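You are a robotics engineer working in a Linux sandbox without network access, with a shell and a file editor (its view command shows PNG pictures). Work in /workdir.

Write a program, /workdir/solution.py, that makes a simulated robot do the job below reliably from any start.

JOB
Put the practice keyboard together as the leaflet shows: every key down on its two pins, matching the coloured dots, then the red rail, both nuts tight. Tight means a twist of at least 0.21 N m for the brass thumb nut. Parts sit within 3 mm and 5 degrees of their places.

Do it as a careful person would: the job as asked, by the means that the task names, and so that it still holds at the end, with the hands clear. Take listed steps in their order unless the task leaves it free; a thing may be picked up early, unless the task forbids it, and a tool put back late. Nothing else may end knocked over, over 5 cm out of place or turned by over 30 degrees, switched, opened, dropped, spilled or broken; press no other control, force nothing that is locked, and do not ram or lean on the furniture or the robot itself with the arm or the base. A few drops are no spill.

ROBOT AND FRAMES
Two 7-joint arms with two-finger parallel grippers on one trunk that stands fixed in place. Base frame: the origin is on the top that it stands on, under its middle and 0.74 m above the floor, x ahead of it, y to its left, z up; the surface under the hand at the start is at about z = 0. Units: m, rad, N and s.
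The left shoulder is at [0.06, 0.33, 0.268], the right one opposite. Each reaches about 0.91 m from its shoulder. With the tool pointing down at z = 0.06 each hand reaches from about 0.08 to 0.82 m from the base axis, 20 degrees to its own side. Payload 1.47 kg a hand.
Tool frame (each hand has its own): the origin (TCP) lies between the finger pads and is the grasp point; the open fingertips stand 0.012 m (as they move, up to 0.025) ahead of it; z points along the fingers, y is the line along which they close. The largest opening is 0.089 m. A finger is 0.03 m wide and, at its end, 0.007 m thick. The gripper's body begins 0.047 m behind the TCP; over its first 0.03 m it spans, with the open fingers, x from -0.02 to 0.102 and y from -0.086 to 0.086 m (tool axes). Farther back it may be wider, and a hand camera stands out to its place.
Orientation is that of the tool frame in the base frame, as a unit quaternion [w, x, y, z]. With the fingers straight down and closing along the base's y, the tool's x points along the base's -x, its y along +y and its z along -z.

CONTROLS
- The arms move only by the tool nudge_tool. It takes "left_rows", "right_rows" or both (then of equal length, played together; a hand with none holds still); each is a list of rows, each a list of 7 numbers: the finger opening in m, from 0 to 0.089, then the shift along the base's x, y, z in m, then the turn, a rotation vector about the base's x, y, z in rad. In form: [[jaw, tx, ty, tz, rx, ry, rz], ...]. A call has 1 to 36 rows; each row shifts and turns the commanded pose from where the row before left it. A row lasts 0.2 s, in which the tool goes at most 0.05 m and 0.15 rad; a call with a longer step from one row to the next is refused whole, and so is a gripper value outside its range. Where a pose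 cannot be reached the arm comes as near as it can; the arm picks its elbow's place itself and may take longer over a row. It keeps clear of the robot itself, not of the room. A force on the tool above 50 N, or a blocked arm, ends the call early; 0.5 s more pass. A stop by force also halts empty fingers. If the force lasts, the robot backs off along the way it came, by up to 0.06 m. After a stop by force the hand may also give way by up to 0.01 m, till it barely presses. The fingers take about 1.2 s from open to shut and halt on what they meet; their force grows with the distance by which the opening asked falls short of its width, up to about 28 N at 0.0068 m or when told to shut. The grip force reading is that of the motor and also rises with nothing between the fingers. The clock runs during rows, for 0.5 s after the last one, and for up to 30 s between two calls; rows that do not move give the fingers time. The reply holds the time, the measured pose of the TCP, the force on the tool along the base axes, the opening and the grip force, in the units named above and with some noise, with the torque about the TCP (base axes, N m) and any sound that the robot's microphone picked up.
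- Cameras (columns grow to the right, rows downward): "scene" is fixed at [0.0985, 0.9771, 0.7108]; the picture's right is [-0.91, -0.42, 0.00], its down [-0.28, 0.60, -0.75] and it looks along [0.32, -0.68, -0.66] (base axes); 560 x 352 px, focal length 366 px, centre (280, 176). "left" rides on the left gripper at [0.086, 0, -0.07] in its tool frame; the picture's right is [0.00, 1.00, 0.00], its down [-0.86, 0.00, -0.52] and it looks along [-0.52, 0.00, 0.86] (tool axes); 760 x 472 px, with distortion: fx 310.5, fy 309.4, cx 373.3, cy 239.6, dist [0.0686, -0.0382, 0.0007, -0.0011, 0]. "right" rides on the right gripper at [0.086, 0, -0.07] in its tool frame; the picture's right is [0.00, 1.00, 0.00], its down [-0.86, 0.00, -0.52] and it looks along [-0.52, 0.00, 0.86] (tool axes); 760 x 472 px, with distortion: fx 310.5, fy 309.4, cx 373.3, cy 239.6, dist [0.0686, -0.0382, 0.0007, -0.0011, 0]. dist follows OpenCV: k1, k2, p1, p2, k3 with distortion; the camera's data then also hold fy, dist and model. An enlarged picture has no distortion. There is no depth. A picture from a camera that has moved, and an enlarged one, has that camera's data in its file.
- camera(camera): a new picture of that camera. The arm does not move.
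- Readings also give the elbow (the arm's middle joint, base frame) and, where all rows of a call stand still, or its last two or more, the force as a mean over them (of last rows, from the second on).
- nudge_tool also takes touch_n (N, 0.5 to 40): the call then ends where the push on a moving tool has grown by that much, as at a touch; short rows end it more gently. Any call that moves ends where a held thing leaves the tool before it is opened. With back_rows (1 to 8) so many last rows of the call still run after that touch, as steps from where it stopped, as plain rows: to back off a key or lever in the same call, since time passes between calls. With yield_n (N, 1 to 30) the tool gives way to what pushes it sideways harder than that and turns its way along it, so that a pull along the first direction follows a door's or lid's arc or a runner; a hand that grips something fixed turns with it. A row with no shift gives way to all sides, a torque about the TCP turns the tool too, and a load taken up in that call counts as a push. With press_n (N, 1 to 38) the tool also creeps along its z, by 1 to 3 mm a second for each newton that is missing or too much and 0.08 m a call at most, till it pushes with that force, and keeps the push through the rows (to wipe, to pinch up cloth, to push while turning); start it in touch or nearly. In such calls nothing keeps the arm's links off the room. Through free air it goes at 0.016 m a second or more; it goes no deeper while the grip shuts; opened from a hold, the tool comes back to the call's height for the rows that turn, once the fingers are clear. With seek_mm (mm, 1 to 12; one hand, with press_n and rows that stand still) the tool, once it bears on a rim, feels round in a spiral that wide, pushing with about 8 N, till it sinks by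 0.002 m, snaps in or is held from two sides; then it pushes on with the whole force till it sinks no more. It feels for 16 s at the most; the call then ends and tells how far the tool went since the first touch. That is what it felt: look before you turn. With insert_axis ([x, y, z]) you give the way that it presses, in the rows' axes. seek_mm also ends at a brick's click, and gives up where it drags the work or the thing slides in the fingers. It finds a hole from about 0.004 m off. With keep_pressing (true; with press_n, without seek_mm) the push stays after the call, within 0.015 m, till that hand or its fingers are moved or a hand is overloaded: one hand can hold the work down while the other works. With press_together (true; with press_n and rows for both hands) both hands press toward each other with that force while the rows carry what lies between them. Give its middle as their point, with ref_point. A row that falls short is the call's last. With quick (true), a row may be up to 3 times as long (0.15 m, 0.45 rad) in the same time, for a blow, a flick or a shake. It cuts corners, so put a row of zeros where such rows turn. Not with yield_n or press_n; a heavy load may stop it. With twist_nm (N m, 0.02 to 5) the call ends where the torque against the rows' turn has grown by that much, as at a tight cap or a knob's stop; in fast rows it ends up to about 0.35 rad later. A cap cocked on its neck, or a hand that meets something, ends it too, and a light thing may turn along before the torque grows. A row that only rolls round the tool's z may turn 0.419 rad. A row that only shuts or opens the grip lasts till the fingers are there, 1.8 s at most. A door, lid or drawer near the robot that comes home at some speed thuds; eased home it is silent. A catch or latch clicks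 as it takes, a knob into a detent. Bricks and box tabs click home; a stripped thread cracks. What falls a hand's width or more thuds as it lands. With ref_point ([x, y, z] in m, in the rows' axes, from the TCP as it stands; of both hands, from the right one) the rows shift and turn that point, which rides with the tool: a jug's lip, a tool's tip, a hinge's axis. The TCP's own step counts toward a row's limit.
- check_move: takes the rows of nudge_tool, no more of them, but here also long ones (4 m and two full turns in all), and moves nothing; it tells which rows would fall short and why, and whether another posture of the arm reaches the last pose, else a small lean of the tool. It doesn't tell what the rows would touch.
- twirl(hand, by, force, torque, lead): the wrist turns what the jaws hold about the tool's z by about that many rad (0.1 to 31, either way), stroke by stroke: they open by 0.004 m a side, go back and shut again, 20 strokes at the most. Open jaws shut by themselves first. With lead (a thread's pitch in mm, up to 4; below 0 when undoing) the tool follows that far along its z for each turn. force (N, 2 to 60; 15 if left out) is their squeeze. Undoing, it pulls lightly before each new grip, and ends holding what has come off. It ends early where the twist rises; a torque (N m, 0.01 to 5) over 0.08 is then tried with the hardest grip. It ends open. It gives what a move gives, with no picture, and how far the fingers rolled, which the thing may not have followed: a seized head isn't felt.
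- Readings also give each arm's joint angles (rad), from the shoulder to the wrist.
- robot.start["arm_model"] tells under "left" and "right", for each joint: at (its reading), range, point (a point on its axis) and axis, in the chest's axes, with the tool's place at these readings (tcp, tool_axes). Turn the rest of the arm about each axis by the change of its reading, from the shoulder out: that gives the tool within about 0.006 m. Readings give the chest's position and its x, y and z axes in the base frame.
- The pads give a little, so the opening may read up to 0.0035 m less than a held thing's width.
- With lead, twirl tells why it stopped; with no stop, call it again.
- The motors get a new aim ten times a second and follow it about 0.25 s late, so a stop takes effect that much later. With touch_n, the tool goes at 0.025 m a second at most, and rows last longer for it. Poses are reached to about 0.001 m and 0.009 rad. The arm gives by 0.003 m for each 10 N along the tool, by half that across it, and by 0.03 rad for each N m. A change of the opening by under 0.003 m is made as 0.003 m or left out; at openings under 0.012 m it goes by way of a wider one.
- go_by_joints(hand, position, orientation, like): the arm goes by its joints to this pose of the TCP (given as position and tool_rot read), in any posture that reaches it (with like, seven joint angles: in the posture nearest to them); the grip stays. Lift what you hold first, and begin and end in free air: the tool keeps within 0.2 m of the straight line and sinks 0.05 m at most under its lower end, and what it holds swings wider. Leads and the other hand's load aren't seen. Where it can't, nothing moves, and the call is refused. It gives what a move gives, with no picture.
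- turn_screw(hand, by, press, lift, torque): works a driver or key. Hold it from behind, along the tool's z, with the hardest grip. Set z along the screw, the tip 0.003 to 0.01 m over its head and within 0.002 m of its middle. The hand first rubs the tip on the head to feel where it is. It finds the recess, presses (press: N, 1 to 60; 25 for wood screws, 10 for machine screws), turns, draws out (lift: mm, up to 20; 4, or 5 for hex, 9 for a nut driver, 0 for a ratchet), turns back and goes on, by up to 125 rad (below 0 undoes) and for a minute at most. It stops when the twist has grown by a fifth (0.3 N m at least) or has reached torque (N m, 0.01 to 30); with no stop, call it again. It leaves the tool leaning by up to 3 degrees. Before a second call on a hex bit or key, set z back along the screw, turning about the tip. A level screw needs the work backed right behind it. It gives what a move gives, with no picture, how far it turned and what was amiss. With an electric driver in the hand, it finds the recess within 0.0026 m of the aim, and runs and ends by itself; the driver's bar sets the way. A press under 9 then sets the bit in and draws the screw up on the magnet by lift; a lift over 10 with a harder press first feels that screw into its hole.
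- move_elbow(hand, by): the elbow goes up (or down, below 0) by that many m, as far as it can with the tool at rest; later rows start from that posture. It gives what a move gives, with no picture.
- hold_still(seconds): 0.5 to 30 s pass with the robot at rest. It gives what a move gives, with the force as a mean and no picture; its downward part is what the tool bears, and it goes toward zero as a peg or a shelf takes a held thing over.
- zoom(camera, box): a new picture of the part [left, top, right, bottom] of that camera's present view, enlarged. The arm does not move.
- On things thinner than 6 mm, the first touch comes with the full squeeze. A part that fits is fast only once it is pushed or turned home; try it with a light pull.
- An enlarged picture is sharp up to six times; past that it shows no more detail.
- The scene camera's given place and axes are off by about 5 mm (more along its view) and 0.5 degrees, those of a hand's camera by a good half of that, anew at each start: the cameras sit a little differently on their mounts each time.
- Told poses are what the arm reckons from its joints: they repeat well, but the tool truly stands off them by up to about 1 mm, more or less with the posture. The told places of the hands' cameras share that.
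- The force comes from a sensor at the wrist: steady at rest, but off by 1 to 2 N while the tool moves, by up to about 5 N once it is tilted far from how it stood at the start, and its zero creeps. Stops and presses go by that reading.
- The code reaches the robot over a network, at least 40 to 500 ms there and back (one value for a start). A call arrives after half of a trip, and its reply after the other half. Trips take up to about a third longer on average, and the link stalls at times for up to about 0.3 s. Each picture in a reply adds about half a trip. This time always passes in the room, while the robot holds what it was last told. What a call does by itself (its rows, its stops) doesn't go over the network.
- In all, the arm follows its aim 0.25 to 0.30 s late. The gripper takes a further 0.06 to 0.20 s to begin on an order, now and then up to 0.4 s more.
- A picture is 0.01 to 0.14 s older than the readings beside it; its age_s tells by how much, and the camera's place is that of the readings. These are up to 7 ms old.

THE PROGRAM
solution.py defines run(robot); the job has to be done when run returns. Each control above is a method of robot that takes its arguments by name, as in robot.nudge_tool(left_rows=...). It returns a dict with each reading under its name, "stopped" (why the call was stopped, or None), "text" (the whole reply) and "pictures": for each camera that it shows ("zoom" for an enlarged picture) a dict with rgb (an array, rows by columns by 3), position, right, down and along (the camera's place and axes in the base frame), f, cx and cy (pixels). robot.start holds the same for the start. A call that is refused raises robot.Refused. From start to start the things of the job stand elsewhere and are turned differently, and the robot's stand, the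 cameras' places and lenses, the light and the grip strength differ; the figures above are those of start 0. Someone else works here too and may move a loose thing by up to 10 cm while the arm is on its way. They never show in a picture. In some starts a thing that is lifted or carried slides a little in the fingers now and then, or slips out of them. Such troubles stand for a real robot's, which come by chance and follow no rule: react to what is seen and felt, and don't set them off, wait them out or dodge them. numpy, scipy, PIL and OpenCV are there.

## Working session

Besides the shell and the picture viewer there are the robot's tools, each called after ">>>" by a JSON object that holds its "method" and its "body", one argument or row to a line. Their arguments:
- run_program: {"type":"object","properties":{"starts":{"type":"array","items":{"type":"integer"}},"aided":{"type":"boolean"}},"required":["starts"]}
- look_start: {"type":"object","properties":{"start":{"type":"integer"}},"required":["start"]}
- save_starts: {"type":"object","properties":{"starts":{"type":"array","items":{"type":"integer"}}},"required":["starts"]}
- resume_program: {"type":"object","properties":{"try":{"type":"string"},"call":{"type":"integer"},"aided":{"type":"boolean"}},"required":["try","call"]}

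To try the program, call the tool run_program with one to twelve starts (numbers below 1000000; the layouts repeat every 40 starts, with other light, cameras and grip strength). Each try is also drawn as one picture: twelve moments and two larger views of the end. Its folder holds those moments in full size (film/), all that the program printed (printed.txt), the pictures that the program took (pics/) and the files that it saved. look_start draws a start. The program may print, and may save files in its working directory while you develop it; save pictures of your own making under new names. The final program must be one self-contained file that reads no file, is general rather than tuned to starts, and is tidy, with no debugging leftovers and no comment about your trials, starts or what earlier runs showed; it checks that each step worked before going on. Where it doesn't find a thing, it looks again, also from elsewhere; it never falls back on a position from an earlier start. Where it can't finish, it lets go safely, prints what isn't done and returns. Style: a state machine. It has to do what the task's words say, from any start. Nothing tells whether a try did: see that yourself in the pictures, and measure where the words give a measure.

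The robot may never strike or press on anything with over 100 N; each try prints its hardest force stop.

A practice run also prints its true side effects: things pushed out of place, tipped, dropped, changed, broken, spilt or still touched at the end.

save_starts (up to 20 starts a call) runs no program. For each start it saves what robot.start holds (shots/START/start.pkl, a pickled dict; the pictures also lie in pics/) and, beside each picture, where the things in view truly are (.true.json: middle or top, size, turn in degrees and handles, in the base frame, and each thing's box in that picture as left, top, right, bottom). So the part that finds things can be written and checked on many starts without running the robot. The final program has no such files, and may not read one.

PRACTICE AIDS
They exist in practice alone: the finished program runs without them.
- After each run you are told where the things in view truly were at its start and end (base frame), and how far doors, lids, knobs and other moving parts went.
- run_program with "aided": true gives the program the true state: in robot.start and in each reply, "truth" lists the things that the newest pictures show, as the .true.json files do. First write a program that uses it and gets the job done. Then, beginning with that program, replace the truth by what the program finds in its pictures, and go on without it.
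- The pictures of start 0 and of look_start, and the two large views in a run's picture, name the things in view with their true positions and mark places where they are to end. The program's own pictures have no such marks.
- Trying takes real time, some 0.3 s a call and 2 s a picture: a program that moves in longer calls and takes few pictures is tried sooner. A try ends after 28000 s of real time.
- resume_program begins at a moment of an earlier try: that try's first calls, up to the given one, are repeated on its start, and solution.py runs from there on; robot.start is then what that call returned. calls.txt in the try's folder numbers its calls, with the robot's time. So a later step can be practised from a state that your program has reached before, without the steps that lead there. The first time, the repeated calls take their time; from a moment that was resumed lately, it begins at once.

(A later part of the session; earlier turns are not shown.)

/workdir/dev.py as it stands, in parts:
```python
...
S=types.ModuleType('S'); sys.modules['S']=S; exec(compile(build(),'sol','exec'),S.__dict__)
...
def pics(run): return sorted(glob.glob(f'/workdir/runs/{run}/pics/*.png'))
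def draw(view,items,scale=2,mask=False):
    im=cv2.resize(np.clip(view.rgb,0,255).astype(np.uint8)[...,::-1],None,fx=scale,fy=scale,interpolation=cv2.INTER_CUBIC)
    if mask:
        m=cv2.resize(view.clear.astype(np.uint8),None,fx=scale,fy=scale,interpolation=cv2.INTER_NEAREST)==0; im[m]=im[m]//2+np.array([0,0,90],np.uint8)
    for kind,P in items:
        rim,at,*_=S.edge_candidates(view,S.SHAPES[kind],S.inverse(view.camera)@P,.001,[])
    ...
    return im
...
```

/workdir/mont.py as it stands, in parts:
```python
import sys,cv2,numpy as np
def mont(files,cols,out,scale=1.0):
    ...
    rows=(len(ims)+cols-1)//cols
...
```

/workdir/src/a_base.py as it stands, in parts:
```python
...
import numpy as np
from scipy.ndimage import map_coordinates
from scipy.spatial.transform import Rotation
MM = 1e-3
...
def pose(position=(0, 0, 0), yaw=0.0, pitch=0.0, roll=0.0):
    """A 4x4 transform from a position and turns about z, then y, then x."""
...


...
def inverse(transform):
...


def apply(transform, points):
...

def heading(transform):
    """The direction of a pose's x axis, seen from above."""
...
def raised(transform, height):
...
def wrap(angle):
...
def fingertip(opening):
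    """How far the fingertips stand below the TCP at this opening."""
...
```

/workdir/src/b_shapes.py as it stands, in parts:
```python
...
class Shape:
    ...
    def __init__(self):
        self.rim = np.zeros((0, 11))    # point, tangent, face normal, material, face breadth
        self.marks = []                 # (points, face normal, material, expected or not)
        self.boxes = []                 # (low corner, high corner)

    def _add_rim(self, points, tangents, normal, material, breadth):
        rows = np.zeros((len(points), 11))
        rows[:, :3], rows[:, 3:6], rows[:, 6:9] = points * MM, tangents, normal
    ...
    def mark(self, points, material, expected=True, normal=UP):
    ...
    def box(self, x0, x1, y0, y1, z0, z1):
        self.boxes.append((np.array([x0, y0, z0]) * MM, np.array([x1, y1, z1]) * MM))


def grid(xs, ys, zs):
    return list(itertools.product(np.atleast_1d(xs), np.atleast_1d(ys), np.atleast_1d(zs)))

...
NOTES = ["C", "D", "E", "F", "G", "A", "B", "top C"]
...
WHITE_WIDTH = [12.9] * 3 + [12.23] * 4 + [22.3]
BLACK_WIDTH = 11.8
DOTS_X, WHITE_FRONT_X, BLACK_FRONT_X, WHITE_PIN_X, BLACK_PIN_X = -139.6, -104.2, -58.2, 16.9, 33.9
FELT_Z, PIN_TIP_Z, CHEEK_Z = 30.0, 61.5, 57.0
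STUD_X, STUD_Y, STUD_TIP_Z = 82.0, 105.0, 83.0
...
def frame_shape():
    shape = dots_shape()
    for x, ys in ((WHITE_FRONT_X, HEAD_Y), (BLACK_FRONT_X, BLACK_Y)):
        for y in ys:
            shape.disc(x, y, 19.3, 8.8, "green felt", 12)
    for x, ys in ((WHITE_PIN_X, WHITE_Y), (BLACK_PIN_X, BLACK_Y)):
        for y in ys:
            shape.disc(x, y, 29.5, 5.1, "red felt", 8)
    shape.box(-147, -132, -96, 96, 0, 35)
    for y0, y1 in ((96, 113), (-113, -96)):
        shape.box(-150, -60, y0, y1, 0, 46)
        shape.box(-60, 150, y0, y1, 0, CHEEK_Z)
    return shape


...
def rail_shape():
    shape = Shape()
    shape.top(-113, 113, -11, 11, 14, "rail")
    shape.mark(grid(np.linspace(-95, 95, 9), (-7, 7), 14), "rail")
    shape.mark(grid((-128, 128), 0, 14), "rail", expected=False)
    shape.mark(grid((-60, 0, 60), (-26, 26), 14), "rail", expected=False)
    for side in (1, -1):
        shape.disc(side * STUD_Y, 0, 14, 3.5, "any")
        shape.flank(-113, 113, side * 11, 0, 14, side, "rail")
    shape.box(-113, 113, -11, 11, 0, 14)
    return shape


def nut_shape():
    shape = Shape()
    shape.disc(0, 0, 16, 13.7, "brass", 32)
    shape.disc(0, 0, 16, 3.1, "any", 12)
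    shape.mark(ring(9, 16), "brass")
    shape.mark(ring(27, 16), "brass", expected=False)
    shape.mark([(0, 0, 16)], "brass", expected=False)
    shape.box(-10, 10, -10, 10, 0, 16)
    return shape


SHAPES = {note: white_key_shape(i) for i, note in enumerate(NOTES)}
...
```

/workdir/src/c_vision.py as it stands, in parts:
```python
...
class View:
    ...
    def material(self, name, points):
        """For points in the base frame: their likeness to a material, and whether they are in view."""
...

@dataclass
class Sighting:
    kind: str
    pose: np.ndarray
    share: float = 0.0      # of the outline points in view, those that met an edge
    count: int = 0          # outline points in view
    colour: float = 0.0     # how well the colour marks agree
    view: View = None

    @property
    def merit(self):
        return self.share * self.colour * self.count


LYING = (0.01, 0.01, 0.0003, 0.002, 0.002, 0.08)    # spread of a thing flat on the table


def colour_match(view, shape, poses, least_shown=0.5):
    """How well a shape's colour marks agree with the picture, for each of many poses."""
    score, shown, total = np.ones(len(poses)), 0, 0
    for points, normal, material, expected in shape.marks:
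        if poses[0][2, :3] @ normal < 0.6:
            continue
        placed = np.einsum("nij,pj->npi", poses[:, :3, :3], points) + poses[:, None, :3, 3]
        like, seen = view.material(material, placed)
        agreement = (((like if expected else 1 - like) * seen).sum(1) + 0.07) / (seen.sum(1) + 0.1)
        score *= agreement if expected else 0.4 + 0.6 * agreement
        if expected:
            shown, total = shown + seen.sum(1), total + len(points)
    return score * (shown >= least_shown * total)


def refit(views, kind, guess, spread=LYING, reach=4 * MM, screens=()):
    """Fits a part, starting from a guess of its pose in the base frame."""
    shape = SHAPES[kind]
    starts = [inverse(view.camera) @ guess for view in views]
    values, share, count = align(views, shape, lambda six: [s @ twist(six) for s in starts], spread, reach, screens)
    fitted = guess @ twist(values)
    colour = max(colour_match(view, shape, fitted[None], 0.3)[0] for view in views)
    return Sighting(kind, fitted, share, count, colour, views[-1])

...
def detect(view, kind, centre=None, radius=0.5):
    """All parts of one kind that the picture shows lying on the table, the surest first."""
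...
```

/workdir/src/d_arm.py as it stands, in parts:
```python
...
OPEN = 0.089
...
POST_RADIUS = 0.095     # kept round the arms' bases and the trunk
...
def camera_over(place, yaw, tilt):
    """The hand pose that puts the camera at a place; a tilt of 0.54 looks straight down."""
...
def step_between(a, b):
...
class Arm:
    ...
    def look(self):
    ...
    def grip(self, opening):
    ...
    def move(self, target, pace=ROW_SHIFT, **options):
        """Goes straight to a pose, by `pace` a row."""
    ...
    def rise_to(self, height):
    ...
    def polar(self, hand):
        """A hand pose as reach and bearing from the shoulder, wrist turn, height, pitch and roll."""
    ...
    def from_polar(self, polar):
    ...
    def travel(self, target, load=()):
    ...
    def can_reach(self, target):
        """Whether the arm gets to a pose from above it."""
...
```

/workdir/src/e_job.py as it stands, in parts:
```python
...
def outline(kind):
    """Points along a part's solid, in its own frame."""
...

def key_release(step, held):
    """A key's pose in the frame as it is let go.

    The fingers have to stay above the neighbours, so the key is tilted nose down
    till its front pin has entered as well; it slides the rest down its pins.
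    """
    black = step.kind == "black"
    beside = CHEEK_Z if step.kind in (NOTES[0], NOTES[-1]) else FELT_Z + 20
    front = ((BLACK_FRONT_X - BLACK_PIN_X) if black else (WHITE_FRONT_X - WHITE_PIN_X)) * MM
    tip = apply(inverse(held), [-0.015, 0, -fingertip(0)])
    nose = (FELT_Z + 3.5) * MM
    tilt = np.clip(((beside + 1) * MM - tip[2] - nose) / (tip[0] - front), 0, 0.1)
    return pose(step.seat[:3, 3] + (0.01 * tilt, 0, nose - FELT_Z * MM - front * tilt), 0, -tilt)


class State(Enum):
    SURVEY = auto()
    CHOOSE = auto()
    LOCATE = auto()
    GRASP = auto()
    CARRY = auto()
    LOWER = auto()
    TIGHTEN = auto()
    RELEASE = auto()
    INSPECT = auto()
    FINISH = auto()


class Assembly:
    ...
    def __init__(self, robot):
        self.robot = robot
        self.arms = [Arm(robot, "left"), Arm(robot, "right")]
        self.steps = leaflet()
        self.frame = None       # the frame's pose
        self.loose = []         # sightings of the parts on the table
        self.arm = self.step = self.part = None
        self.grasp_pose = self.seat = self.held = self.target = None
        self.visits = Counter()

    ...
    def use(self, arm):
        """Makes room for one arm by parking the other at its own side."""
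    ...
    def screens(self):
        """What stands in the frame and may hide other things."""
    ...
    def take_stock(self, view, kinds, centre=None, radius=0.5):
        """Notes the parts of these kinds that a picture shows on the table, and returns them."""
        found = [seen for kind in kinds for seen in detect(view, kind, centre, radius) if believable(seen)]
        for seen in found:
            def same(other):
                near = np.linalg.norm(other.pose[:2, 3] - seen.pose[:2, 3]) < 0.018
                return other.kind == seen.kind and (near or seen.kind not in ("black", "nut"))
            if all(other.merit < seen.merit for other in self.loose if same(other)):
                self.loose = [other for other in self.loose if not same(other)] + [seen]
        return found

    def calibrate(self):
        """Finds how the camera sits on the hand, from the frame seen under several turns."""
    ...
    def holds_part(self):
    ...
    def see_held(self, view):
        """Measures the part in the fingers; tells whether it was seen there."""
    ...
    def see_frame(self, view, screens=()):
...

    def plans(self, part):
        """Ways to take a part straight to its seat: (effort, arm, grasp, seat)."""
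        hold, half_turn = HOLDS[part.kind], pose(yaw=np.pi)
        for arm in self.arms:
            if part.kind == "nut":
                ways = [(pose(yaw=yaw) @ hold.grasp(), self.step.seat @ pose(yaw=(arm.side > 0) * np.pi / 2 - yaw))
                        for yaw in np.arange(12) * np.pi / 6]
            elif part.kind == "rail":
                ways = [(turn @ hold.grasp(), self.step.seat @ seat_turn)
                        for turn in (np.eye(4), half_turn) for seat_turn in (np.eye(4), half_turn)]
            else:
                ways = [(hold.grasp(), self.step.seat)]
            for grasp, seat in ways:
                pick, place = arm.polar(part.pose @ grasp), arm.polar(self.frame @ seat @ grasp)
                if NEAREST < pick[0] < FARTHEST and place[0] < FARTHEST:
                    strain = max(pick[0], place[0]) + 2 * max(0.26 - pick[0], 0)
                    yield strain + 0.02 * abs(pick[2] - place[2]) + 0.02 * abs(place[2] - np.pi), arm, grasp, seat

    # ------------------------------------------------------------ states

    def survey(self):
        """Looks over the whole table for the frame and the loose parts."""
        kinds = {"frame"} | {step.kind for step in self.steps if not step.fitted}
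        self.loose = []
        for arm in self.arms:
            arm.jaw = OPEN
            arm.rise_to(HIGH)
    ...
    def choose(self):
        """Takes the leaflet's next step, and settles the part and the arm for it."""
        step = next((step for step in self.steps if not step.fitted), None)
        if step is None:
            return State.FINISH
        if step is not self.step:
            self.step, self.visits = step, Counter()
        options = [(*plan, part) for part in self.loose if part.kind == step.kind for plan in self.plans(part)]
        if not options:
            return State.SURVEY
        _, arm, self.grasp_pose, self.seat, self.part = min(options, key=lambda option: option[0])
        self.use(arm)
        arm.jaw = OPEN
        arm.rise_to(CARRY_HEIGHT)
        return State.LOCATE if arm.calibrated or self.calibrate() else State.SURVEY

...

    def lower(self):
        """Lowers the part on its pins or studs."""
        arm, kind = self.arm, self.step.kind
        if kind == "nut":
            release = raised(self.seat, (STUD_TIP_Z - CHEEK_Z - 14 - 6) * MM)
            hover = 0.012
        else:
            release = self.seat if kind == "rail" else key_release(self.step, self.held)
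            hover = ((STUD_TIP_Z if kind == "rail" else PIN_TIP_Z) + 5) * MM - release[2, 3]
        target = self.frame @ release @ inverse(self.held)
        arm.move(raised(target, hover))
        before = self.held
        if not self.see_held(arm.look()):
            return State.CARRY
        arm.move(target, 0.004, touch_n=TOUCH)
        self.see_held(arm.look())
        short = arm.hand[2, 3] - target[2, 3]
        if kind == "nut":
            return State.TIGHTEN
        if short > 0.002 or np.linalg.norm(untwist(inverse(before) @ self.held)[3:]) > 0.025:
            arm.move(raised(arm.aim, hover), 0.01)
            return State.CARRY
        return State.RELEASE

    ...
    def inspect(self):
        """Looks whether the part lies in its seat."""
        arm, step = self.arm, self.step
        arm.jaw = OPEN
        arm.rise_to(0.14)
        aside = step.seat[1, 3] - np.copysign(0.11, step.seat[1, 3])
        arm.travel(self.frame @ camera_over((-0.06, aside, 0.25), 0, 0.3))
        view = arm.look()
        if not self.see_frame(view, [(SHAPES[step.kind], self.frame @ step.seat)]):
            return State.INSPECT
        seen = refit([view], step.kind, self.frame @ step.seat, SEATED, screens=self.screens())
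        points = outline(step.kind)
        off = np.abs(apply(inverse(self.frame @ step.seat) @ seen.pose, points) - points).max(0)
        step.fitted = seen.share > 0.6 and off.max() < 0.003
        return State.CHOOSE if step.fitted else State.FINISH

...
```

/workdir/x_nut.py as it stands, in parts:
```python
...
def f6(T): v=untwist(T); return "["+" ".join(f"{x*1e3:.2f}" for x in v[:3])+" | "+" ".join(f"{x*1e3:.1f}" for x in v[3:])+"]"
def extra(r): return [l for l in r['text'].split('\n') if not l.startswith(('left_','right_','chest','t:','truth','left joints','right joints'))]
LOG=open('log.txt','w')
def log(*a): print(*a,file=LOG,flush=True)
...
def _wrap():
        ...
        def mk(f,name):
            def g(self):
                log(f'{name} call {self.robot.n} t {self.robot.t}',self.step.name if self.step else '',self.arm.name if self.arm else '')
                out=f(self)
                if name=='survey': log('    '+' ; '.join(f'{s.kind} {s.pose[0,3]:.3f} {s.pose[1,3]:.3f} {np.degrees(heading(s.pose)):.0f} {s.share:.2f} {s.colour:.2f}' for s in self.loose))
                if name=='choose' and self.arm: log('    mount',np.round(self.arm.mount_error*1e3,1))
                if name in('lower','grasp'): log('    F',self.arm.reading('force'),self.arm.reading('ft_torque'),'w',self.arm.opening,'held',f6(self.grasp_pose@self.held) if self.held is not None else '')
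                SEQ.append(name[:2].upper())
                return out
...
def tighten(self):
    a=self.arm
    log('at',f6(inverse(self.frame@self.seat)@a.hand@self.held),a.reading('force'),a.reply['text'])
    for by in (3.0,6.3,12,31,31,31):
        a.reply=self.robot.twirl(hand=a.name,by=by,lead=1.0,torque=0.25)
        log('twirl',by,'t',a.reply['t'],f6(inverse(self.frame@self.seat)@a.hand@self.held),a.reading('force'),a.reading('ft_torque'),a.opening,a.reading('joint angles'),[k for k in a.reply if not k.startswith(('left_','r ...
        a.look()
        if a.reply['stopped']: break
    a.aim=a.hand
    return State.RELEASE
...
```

View /workdir/v/a.png

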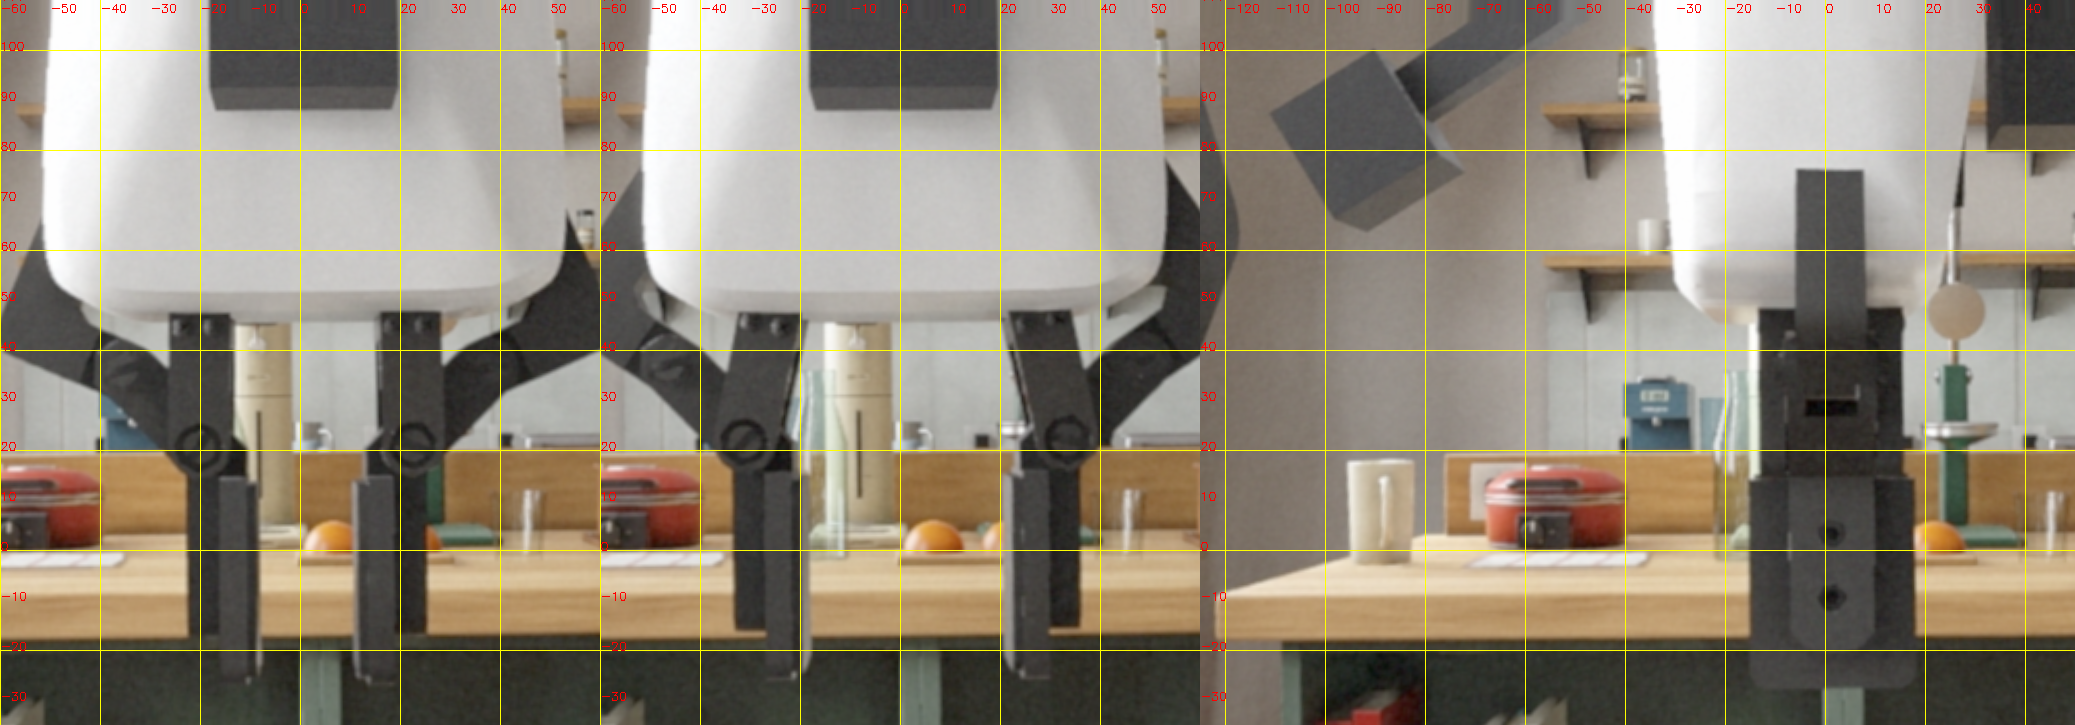

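```bash
cd /workdir
python3 - <<'EOF'
s=open('src/b_shapes.py').read()
s=s.replace('''    shape.mark(grid((-128, 128), 0, 14), "rail", expected=False)
''','''    for end in (-1, 1):
        shape.mark(grid(109 * end, (-7, 7), 14), "rail")
    shape.mark(grid((-122, 122), 0, 14), "rail", expected=False)
''')
s=s.replace('''    shape.box(-147, -132, -96, 96, 0, 35)
''','''    shape.box(-147, -132, -96, 96, 0, 35)
    shape.box(114, 136, -96, 96, 0, FELT_Z)
    for y in (-STUD_Y, STUD_Y):
        shape.box(STUD_X - 3, STUD_X + 3, y - 3, y + 3, CHEEK_Z, STUD_TIP_Z)
''')
s=s.replace('''    shape.box(-10, 10, -10, 10, 0, 16)
''','''    for long, short in ((13, 6), (10, 10), (6, 13)):
        shape.box(-long, long, -short, short, 0, 16)
''')
s=s.replace('''        self.boxes.append((np.array([x0, y0, z0]) * MM, np.array([x1, y1, z1]) * MM))
''','''        self.boxes.append((np.array([x0, y0, z0]) * MM, np.array([x1, y1, z1]) * MM))
        xs, ys = (np.linspace(a, b, int((b - a) / 4) + 2) for a, b in ((x0, x1), (y0, y1)))
        self.roof = np.vstack([self.roof, np.array(grid(xs, ys, z1)) * MM])
        self.corners = np.vstack([self.corners, np.array(grid(np.linspace(x0, x1, 5), (y0, y1), (z0, z1))) * MM])
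''')
s=s.replace('''        self.boxes = []                 # (low corner, high corner)
''','''        self.boxes = []                 # (low corner, high corner)
        self.roof = np.zeros((0, 3))    # points all over the boxes' tops
        self.corners = np.zeros((0, 3))     # a few points along the boxes' edges
''')
open('src/b_shapes.py','w').write(s)
s=open('src/e_job.py').read()
i=s.index('@dataclass\nclass Hold'); j=s.index('def key_release')
s=s[:i]+'''@dataclass
class Hold:
    """How a kind of part is gripped, in m."""
    height: float
    width: float
    depth: float            # how far the fingertips reach down its sides
    fitting: np.ndarray     # places along it from which it can be put in its seat
    shifting: np.ndarray    # places along it from which it can be moved about

    def grasp(self, along, yaw=0.0, pitch=0.0):
        """The hand's pose in the part's own frame."""
        tips = pose((along, 0, max(self.height - self.depth, 0.003 + 0.015 * abs(np.sin(pitch)))), yaw, pitch)
        return tips @ pose((0, 0, fingertip(self.width)))


def key_hold(width, pin_x, by_stud=False):
    """Keys are fitted with the fingers behind the balance pins and clear of the studs."""
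    fitting = np.array([55, 60] if by_stud else [55, 65, 75, 85]) - pin_x
    return Hold(0.020, width * MM, 0.008, fitting * MM, np.arange(-70, 100, 15) * MM)


HOLDS = {note: key_hold(width, WHITE_PIN_X, note in (NOTES[0], NOTES[-1])) for note, width in zip(NOTES, WHITE_WIDTH)}
HOLDS.update(black=key_hold(BLACK_WIDTH, BLACK_PIN_X),
             rail=Hold(0.014, 0.022, 0.009, np.arange(-15, -80, -15) * MM, np.arange(-100, 101, 20) * MM),
             nut=Hold(0.016, 0.0275, 0.012, np.zeros(1), np.zeros(1)))


def gripper_clearance(hand, opening, points):
    """How far the gripper stays from the nearest of some points on other things."""
    inner = opening / 2 / MM
    solids = np.array([     # x from, x to, |y| from, |y| to, lowest z: pads, their backs, links, body, camera
        (-15.5, 15.5, inner, inner + 7.3, -25), (-9, 9, inner, inner + 14, -16.5), (-14, 14, inner, inner + 18, 13),
        (-9, 9, inner, inner + 26, 18), (-9, 9, inner, inner + 38, 26), (-9, 9, inner, inner + 60, 32),
        (-31, 26, 0, 52, 46), (-112, -70, 0, 25, 63)]) * MM
    x, y, z = apply(inverse(hand), points).T[:, :, None]
    outside = np.maximum.reduce([solids[:, 0] - x, x - solids[:, 1], solids[:, 2] - abs(y), abs(y) - solids[:, 3],
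                                 solids[:, 4] - z])
    return float(outside.min(initial=0.05))


@dataclass
class Plan:
    """One way to take a part, to its seat or else to a free spot on the table."""
    cost: float
    part: Sighting
    arm: Arm
    grasp: np.ndarray       # the hand's pose in the part's frame
    opening: float
    seat: np.ndarray = None     # in the frame

    @property
    def hand(self):
        return self.part.pose @ self.grasp


LOOKOUTS = [(0.17, 0.08, -0.3), (0.42, 0.13, 0.0), (0.40, 0.53, 0.3), (0.14, 0.66, 1.3)]    # left arm: x, y, yaw
HIGH, CARRY_HEIGHT, HOVER_HEIGHT = 0.37, 0.17, 0.085
NEAREST, FARTHEST = 0.19, 0.69      # the wrist's reach from the shoulder
WRIST = (0, 0, 0.15)
IN_HAND = (0.002, 0.001, 0.001, 0.004, 0.03, 0.008)    # spreads for the fits
STANDING = (0.003, 0.003, 0.0005, 0.001, 0.001, 0.01)
SEATED = (0.001, 0.0003, 0.003, 0.003, 0.03, 0.003)
TOUCH = 4.0
TIGHT = 0.3
CELL = 0.005
TABLE_CELLS = np.stack(np.meshgrid(np.arange(0, 0.53, CELL), np.arange(-0.8, 0.9, CELL), 0, indexing="ij"), -1)[:, :, 0]


def flat(where):
    return pose((*where[:2, 3], 0), heading(where))


def apart(a, b):
    return np.linalg.norm(a[:2, 3] - b[:2, 3])


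def believable(seen):
    return seen.share > 0.7 and seen.colour > (0.45 if seen.kind == "nut" else 0.6) and seen.count >= 25


'''+s[j:]
s=s.replace('''        self.arm = self.step = self.part = None
        self.grasp_pose = self.seat = self.held = self.target = None
''','''        self.bare = np.zeros(TABLE_CELLS.shape[:2], bool)   # where the table's top has been seen
        self.arm = self.step = self.plan = None
        self.held = None        # the part's pose in the hand
        self.blocked = []       # hand poses at which a grasp failed
''')
s=s.replace('''        found = [seen for kind in kinds for seen in detect(view, kind, centre, radius) if believable(seen)]
''','''        like, shown = view.material("table", TABLE_CELLS)
        self.bare |= shown & (like > 0.5)
        found = [seen for kind in kinds for seen in detect(view, kind, centre, radius) if believable(seen)]
''')
s=s.replace("near = np.linalg.norm(other.pose[:2, 3] - seen.pose[:2, 3]) < 0.018","near = apart(other.pose, seen.pose) < 0.018")
i=s.index('    def plans(self'); j=s.index('    # ------------------------------------------------------------ states')
s=s[:i]+'''    def obstacles(self, part):
        """Points on top of everything but the given part."""
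        things = [(SHAPES[seen.kind], seen.pose) for seen in self.loose if seen is not part and seen.kind != "frame"]
        things += [(SHAPES["frame"], self.frame), *self.screens()]
        return np.vstack([apply(where, shape.roof) for shape, where in things])

    def ways(self, kind, arm):
        """Grasps of a part, each with the seat that it serves, if any, and what speaks against it."""
        hold, seat, half_turn = HOLDS[kind], self.step.seat, pose(yaw=np.pi)
        if kind == "nut":
            for yaw in np.arange(16) * np.pi / 8:
                yield hold.grasp(0, yaw), seat @ pose(yaw=(arm.side > 0) * np.pi / 2 - yaw), 0
        for along in hold.fitting[:(kind != "nut") * len(hold.fitting)]:
            against = abs(along - hold.fitting[0])
            yield hold.grasp(along), seat, against
            if kind == "rail":
                yield hold.grasp(along), seat @ half_turn, against
                for rail_seat in (seat, seat @ half_turn):
                    yield half_turn @ hold.grasp(along), rail_seat, against
        yaws = np.arange(16) * np.pi / 8 if kind == "nut" else (0, np.pi)
        for along, yaw, pitch in itertools.product(hold.shifting, yaws, (0, 0.25, -0.25, 0.5)):
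            yield hold.grasp(along, yaw, pitch), None, 1 + 3 * abs(along) + abs(pitch)

    def plans(self, part):
        """The ways to take a part that are in reach, with their costs."""
        points = self.obstacles(part)
        points = points[np.linalg.norm(points[:, :2] - part.pose[:2, 3], axis=1) < 0.22]
        width = HOLDS[part.kind].width
        for arm in self.arms:
            for grasp, seat, cost in self.ways(part.kind, arm):
                hand = part.pose @ grasp
                reach = np.linalg.norm(apply(hand, WRIST)[:2] - arm.shoulder)
                onward = reach
                if seat is not None:
                    pick, place = arm.polar(hand), arm.polar(self.frame @ seat @ grasp)
                    onward = place[0]
                    cost += 0.02 * abs(pick[2] - place[2]) + 0.02 * abs(place[2] - np.pi)
                if not NEAREST < reach < FARTHEST or onward > FARTHEST:
                    continue
                cost += max(reach, onward) + 2 * max(0.26 - reach, 0)
                cost += sum(2.0 for other in self.blocked if np.linalg.norm(step_between(other, hand)) < 0.009)
                for margin in (0.006 if part.kind == "nut" else 0.0035, 0.002):
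                    room = gripper_clearance(hand, width + 2 * margin, points)
                    if room > 0.002:
                        break
                cost += 20 * max(0.006 - room, 0) + 1500 * min(max(0.0005 - room, 0), 0.004)
                yield Plan(cost, part, arm, grasp, width + 2 * margin, seat)

    def best_plan(self, parts, arms):
        plans = [plan for part in parts for plan in self.plans(part) if plan.arm in arms]
        for plan in sorted(plans, key=lambda plan: plan.cost)[:40]:
            reach = plan.arm.polar(plan.hand)[0]
            if 0.27 < reach < 0.6 or plan.arm.can_reach(plan.hand):
                return plan
        return None

    def free_spot(self):
        """A pose on the table for the held part, with room round it and in easy reach."""
        arm, kind = self.arm, self.step.kind
        free = self.bare.copy()
        cells = np.rint((self.obstacles(None) - TABLE_CELLS[0, 0])[:, :2] / CELL).astype(int)
        free[tuple(np.clip(cells, 0, np.array(free.shape) - 1).T)] = False
        free &= np.linalg.norm(TABLE_CELLS[..., None, :2] - arm.posts, axis=-1).min(-1) > POST_RADIUS
        free &= (np.abs(apply(inverse(self.frame), TABLE_CELLS)[..., :2]) > (0.15, 0.113)).any(-1)
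        room = distance_transform_edt(np.pad(free, 1))[1:-1, 1:-1] * CELL
        fitter = min(self.arms, key=lambda other: other.polar(self.frame @ self.step.seat)[0])
        places, spots = TABLE_CELLS[::2, ::2].reshape(-1, 3), []
        for yaw in heading(self.frame) + np.arange(12) * np.pi / 6:
            turned = pose(yaw=yaw)
            under = (places[:, None] + apply(turned, SHAPES[kind].corners) - TABLE_CELLS[0, 0]) / CELL
            least = map_coordinates(room, [under[..., 0], under[..., 1]], order=0).min(1)
            cost = 30 * np.maximum(0.03 - least, 0) + 0.03 * abs(wrap(yaw - heading(self.frame)))
            cost += 0.3 * np.linalg.norm(places[:, :2] - self.frame[:2, 3], axis=1)
            for user, wrist in ((arm, apply(turned @ self.plan.grasp, WRIST)), (fitter, np.zeros(3))):
                reach = np.linalg.norm((places + wrist)[:, :2] - user.shoulder, axis=1)
                cost += 20 * np.maximum(np.abs(reach - 0.455) - 0.2, 0)
            spots.append((cost.min(), pose(places[cost.argmin()], yaw)))
        return min(spots, key=lambda spot: spot[0])[1]

'''+s[j:]
i=s.index('        options = [(*plan, part)'); j=s.index('    def lower(self)')
s=s[:i]+'''        parts = [seen for seen in self.loose if seen.kind == step.kind]
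        for arm in self.arms:
            arm.rise_to(CARRY_HEIGHT)
        self.plan = self.best_plan(parts, self.arms)
        if self.plan is None:
            return State.SURVEY
        self.use(self.plan.arm)
        self.arm.jaw = OPEN
        return State.LOCATE if self.arm.calibrated or self.calibrate() else State.SURVEY

    def locate(self):
        """Looks at the chosen part and its neighbours from close by, and from higher up if it is not there."""
        arm, expected = self.arm, self.plan.part
        self.loose.remove(expected)
        for height in (0.26, 0.45):
            middle = pose(expected.pose[:3, 3], heading(self.plan.hand))
            lookout = arm.polar(middle @ camera_over((-0.06, 0, height), 0, 0.3))
            lookout[0] = max(lookout[0], 0.25)
            arm.travel(arm.from_polar(lookout))
            view = arm.look()
            found = self.take_stock(view, [expected.kind], expected.pose[:2, 3], 0.28)
            if found:
                break
        near = [seen for seen in found if apart(seen.pose, expected.pose) < 0.02]
        if not near or height > 0.3:
            return State.CHOOSE
        self.loose = [seen for seen in self.loose if seen.kind != expected.kind or apart(seen.pose, near[0].pose) > 0.018]
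        for other in self.loose:
            if other.kind != "frame" and apart(other.pose, expected.pose) < 0.25:
                seen = refit([view], other.kind, flat(other.pose), reach=7 * MM)
                if seen.share > 0.6 and seen.count > 40:
                    other.pose = seen.pose
        self.loose.append(near[0])
        self.plan = self.best_plan(near[:1], [arm])
        return State.GRASP if self.plan else State.CHOOSE

    def grasp(self):
        """Checks the part's place once more from just above it, and grips it."""
        arm, plan = self.arm, self.plan
        arm.jaw = plan.opening
        arm.travel(raised(plan.hand, CARRY_HEIGHT - 0.02 - plan.hand[2, 3]))
        arm.move(raised(plan.hand, HOVER_HEIGHT - plan.hand[2, 3]), 0.025)
        seen = refit([arm.look()], plan.part.kind, flat(plan.part.pose), reach=3 * MM)
        if seen.share < 0.6 or apart(seen.pose, plan.part.pose) > 0.004:
            return State.CHOOSE
        plan.part.pose = flat(seen.pose)
        if not arm.move(plan.hand, 0.005, touch_n=TOUCH) and arm.hand[2, 3] > plan.hand[2, 3] + 0.002:
            self.blocked.append(plan.hand)
            return State.CHOOSE
        arm.grip(0)
        if not self.holds_part():
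            arm.grip(max(arm.opening + 0.004, plan.opening))
            return State.CHOOSE
        self.loose.remove(plan.part)
        self.held = inverse(plan.grasp)
        return State.SHIFT if plan.seat is None else State.CARRY

    def shift(self):
        """Sets the part down at a free spot, where it can be gripped for fitting."""
        arm, kind, spot = self.arm, self.step.kind, self.free_spot()
        target = spot @ self.plan.grasp
        if arm.rise_to(CARRY_HEIGHT):
            arm.travel(raised(target, CARRY_HEIGHT - target[2, 3]), apply(self.held, SHAPES[kind].corners))
        if not self.holds_part():
            return State.SURVEY
        arm.move(raised(target, 0.045), 0.025)
        arm.move(target, 0.005, touch_n=TOUCH)
        arm.grip(HOLDS[kind].width + 0.01)
        self.loose.append(Sighting(kind, spot))
        return State.CHOOSE

    def carry(self):
        """Brings the part over the frame and measures both in one picture."""
        arm, kind = self.arm, self.step.kind
        hand = self.plan.seat @ self.plan.grasp
        lookout = self.frame @ pose((0.015, hand[1, 3], CARRY_HEIGHT), heading(hand), 0.4)
        if arm.rise_to(CARRY_HEIGHT):
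            arm.travel(lookout, apply(self.held, SHAPES[kind].corners))
        if not self.holds_part():
            return State.SURVEY
        view = arm.look()
        if not (self.see_held(view) and self.see_frame(view, [(SHAPES[kind], view.hand @ self.held)])):
            return State.CARRY
        return State.LOWER

'''+s[j:]
s=s.replace("raised(self.seat,","raised(self.plan.seat,").replace("release = self.seat if","release = self.plan.seat if")
s=s.replace("    GRASP = auto()\n","    GRASP = auto()\n    SHIFT = auto()\n").replace("points = outline(step.kind)","points = SHAPES[step.kind].corners")
open('src/e_job.py','w').write(s)
s=open('src/c_vision.py').read()
s=s.replace("@dataclass\nclass Sighting","@dataclass(eq=False)\nclass Sighting"); open('src/c_vision.py','w').write(s)
s=open('src/a_base.py').read()
s=s.replace("import map_coordinates","import distance_transform_edt, map_coordinates"); open('src/a_base.py','w').write(s)
for f in ('x_log.py','x_nut.py'):
    s=open(f).read()
    s=s.replace("f6(self.grasp_pose@self.held)","f6(self.plan.grasp@self.held)").replace("self.frame@self.seat","self.frame@self.plan.seat")
    s=s.replace("if name=='choose' and self.arm: log('    mount',np.round(self.arm.mount_error*1e3,1))","if name in('choose','locate') and self.plan: log(f'    plan {self.plan.arm.name} cost {self.plan.cost:.2f} open {self.plan.opening:.4f} grasp',f6(self.plan.grasp),'SHIFT' if self.plan.seat is None else '',np.round(self.arm.mount_error*1e3,1) if name=='choose' else '')")
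    s=s.replace("'truth',","'truth','stops so far','stopped in',")
    open(f,'w').write(s)
EOF
python3 dev.py x_nut.py; python3 -c "import solution"; rm -f log.txt
```

```text
(no output)
```

>>> {"method": "run_program", "body": {
  "starts": [0],
  "aided": true
}}

```text
start 0: the program ran to its end; ended at 72 s after 49 calls; force stops 0; side effects: kb rail is still touched; picture: runs/017_start0/film.png
truly, at the start (base frame, m): key frame middle [0.411, 0.094, 0.042], turned -94.0 degrees; white c key middle [0.483, -0.362, 0.011], turned 99.0 degrees; white d key middle [0.375, 0.323, 0.011], turned -89.0 degrees; white e key middle [0.382, -0.067, 0.011], turned -90.0 degrees; white f key middle [0.42, -0.282, 0.011], turned -88.0 degrees; white g key middle [0.39, 0.244, 0.011], turned -90.0 degrees; white a key middle [0.386, -0.165, 0.011], turned -91.0 degrees; white b key middle [0.302, 0.547, 0.011], turned -115.0 degrees; white top c key middle [0.39, 0.425, 0.011], turned -90.0 degrees; black key middle [0.398, 0.278, 0.017], turned -91.0 degrees; black key middle [0.367, 0.373, 0.017], turned -92.0 degrees; black key middle [0.416, 0.458, 0.017], turned -90.0 degrees; black key middle [0.462, -0.109, 0.017], turned -89.0 degrees; black key middle [0.188, -0.209, 0.017], turned 94.0 degrees; key stop rail middle [0.177, 0.101, 0.007], turned 88.0 degrees; brass thumb nut middle [0.133, 0.146, 0.008], turned -93.0 degrees
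truly, at the end (base frame, m): key frame middle [0.411, 0.094, 0.042], turned -94.0 degrees; white c key middle [0.483, -0.362, 0.011], turned 99.0 degrees; white d key middle [0.375, 0.323, 0.011], turned -89.0 degrees; white e key middle [0.382, -0.067, 0.011], turned -90.0 degrees; white f key middle [0.42, -0.282, 0.011], turned -88.0 degrees; white g key middle [0.39, 0.244, 0.011], turned -90.0 degrees; white a key middle [0.386, -0.165, 0.011], turned -91.0 degrees; white b key middle [0.302, 0.547, 0.011], turned -115.0 degrees; white top c key middle [0.39, 0.425, 0.011], turned -90.0 degrees; black key middle [0.398, 0.278, 0.017], turned -91.0 degrees; black key middle [0.367, 0.373, 0.017], turned -92.0 degrees; black key middle [0.416, 0.458, 0.017], turned -90.0 degrees; black key middle [0.462, -0.109, 0.017], turned -89.0 degrees; black key middle [0.188, -0.209, 0.017], turned 94.0 degrees; key stop rail middle [0.425, 0.082, 0.143], turned 87.0 degrees; brass thumb nut middle [0.133, 0.146, 0.008], turned -93.0 degrees
Not done: red rail
Not done: thumb nut 1
Not done: thumb nut 2
```

```bash
cd /workdir && grep -v "fit frame" runs/017_start0/log.txt | cut -c1-420
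```

```text
survey call 0 t 0  
    nut 0.132 0.144 -0 0.98 0.98 ; nut 0.192 -0.135 0 0.95 0.98 ; frame 0.408 0.092 -4 0.93 0.94 ; rail 0.181 0.097 -92 0.96 0.96
choose call 20 t 34.4  right
    plan left cost 0.53 open 0.0290 grasp [15.00 -0.00 29.94 | 0.0 0.0 3141.6]  [-1.   1.3 -0.4 -2.3  6.1  3.3]
locate call 29 t 47.7 red rail left
    #31 detect rail [178.68 99.72 -0.21 | -0.4 -0.4 -1606.0] 0.87 130 0.96 ; [178.68 99.72 -0.21 | -0.4 0.4 1535.6] 0.87 130 0.96
    #31 fit nut [2.99 1.02 -0.00 | -0.0 -0.0 0.0] sh 0.93 n 44 col 0.95
    #31 fit nut [0.00 0.00 0.00 | 0.0 0.0 0.0] sh 0.00 n 0 col 0.00
    plan left cost 0.54 open 0.0290 grasp [15.00 -0.00 29.94 | 0.0 0.0 3141.6]  
grasp call 31 t 51.5 red rail left
    #34 fit rail [-1.35 -0.09 -0.44 | 0.0 -1.8 0.8] sh 0.85 n 130 col 0.95
    F [-0.5  0.5  1.5] [ 0.15 -0.03  0.03] w 0.0221 held [0.00 0.00 0.00 | 0.0 0.0 0.0]
carry call 36 t 59.8 red rail left
    #39 fit rail [-0.48 1.08 -1.86 | -0.2 8.9 2.8] sh 0.92 n 91 col 0.53
    #39 fit dots [-0.05 -0.37 0.28 | 0.0 0.2 -1.3] sh 0.49 n 119 col 0.03
carry call 39 t 63.5 red rail left
    #41 fit rail [0.06 0.12 -0.55 | -0.0 3.5 -1.9] sh 0.91 n 92 col 0.53
    #41 fit dots [-0.06 -0.21 0.25 | 0.0 0.1 -0.2] sh 0.49 n 118 col 0.10
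carry call 41 t 65.0 red rail left
    #43 fit rail [-0.18 0.06 -0.18 | -0.0 1.7 1.5] sh 0.90 n 92 col 0.53
    #43 fit dots [-0.02 -0.20 0.25 | 0.1 0.2 -0.1] sh 0.54 n 118 col 0.24
carry call 43 t 66.5 red rail left
    #45 fit rail [0.09 0.01 -0.12 | -0.0 1.0 -0.0] sh 0.90 n 91 col 0.53
    #45 fit dots [-0.04 -0.33 0.21 | 0.0 0.1 -0.4] sh 0.53 n 118 col 0.08
carry call 45 t 68.1 red rail left
    #47 fit rail [-0.09 0.16 -0.06 | -0.1 1.0 0.4] sh 0.90 n 92 col 0.53
    #47 fit dots [0.15 -0.30 0.26 | 0.0 0.2 -1.3] sh 0.47 n 118 col 0.05
carry call 47 t 69.6 red rail left
    #49 fit rail [0.01 -0.00 -0.01 | 0.0 0.0 -0.1] sh 0.89 n 92 col 0.54
    #49 fit dots [0.12 -0.24 0.21 | 0.0 0.1 -1.2] sh 0.47 n 118 col 0.02
finish call 49 t 71.3 red rail left
```

```bash
cd /workdir && cat > t7.py <<'EOF'
from dev import *
from mont import mont
P=pics('017_start0'); M=np.array([-1.,1.3,-0.4,-2.3,6.1,3.3])*1e-3
v=view(P[-1],.0221,M); F=S.refit([v],'dots',S.pose((.4108,.0935,0),-.065),S.STANDING,.003); print(f6(F.pose),F.share)
r=S.refit([v],'rail',v.hand@S.inverse(S.HOLDS['rail'].grasp(-.015)),S.IN_HAND)
cv2.imwrite('v/a.png',draw(v,[('dots',F.pose),('rail',r.pose)],2))
EOF
python3 t7.py
```

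```text
[410.86 93.25 0.27 | 0.0 0.2 -66.1] 0.4576271186440678
```

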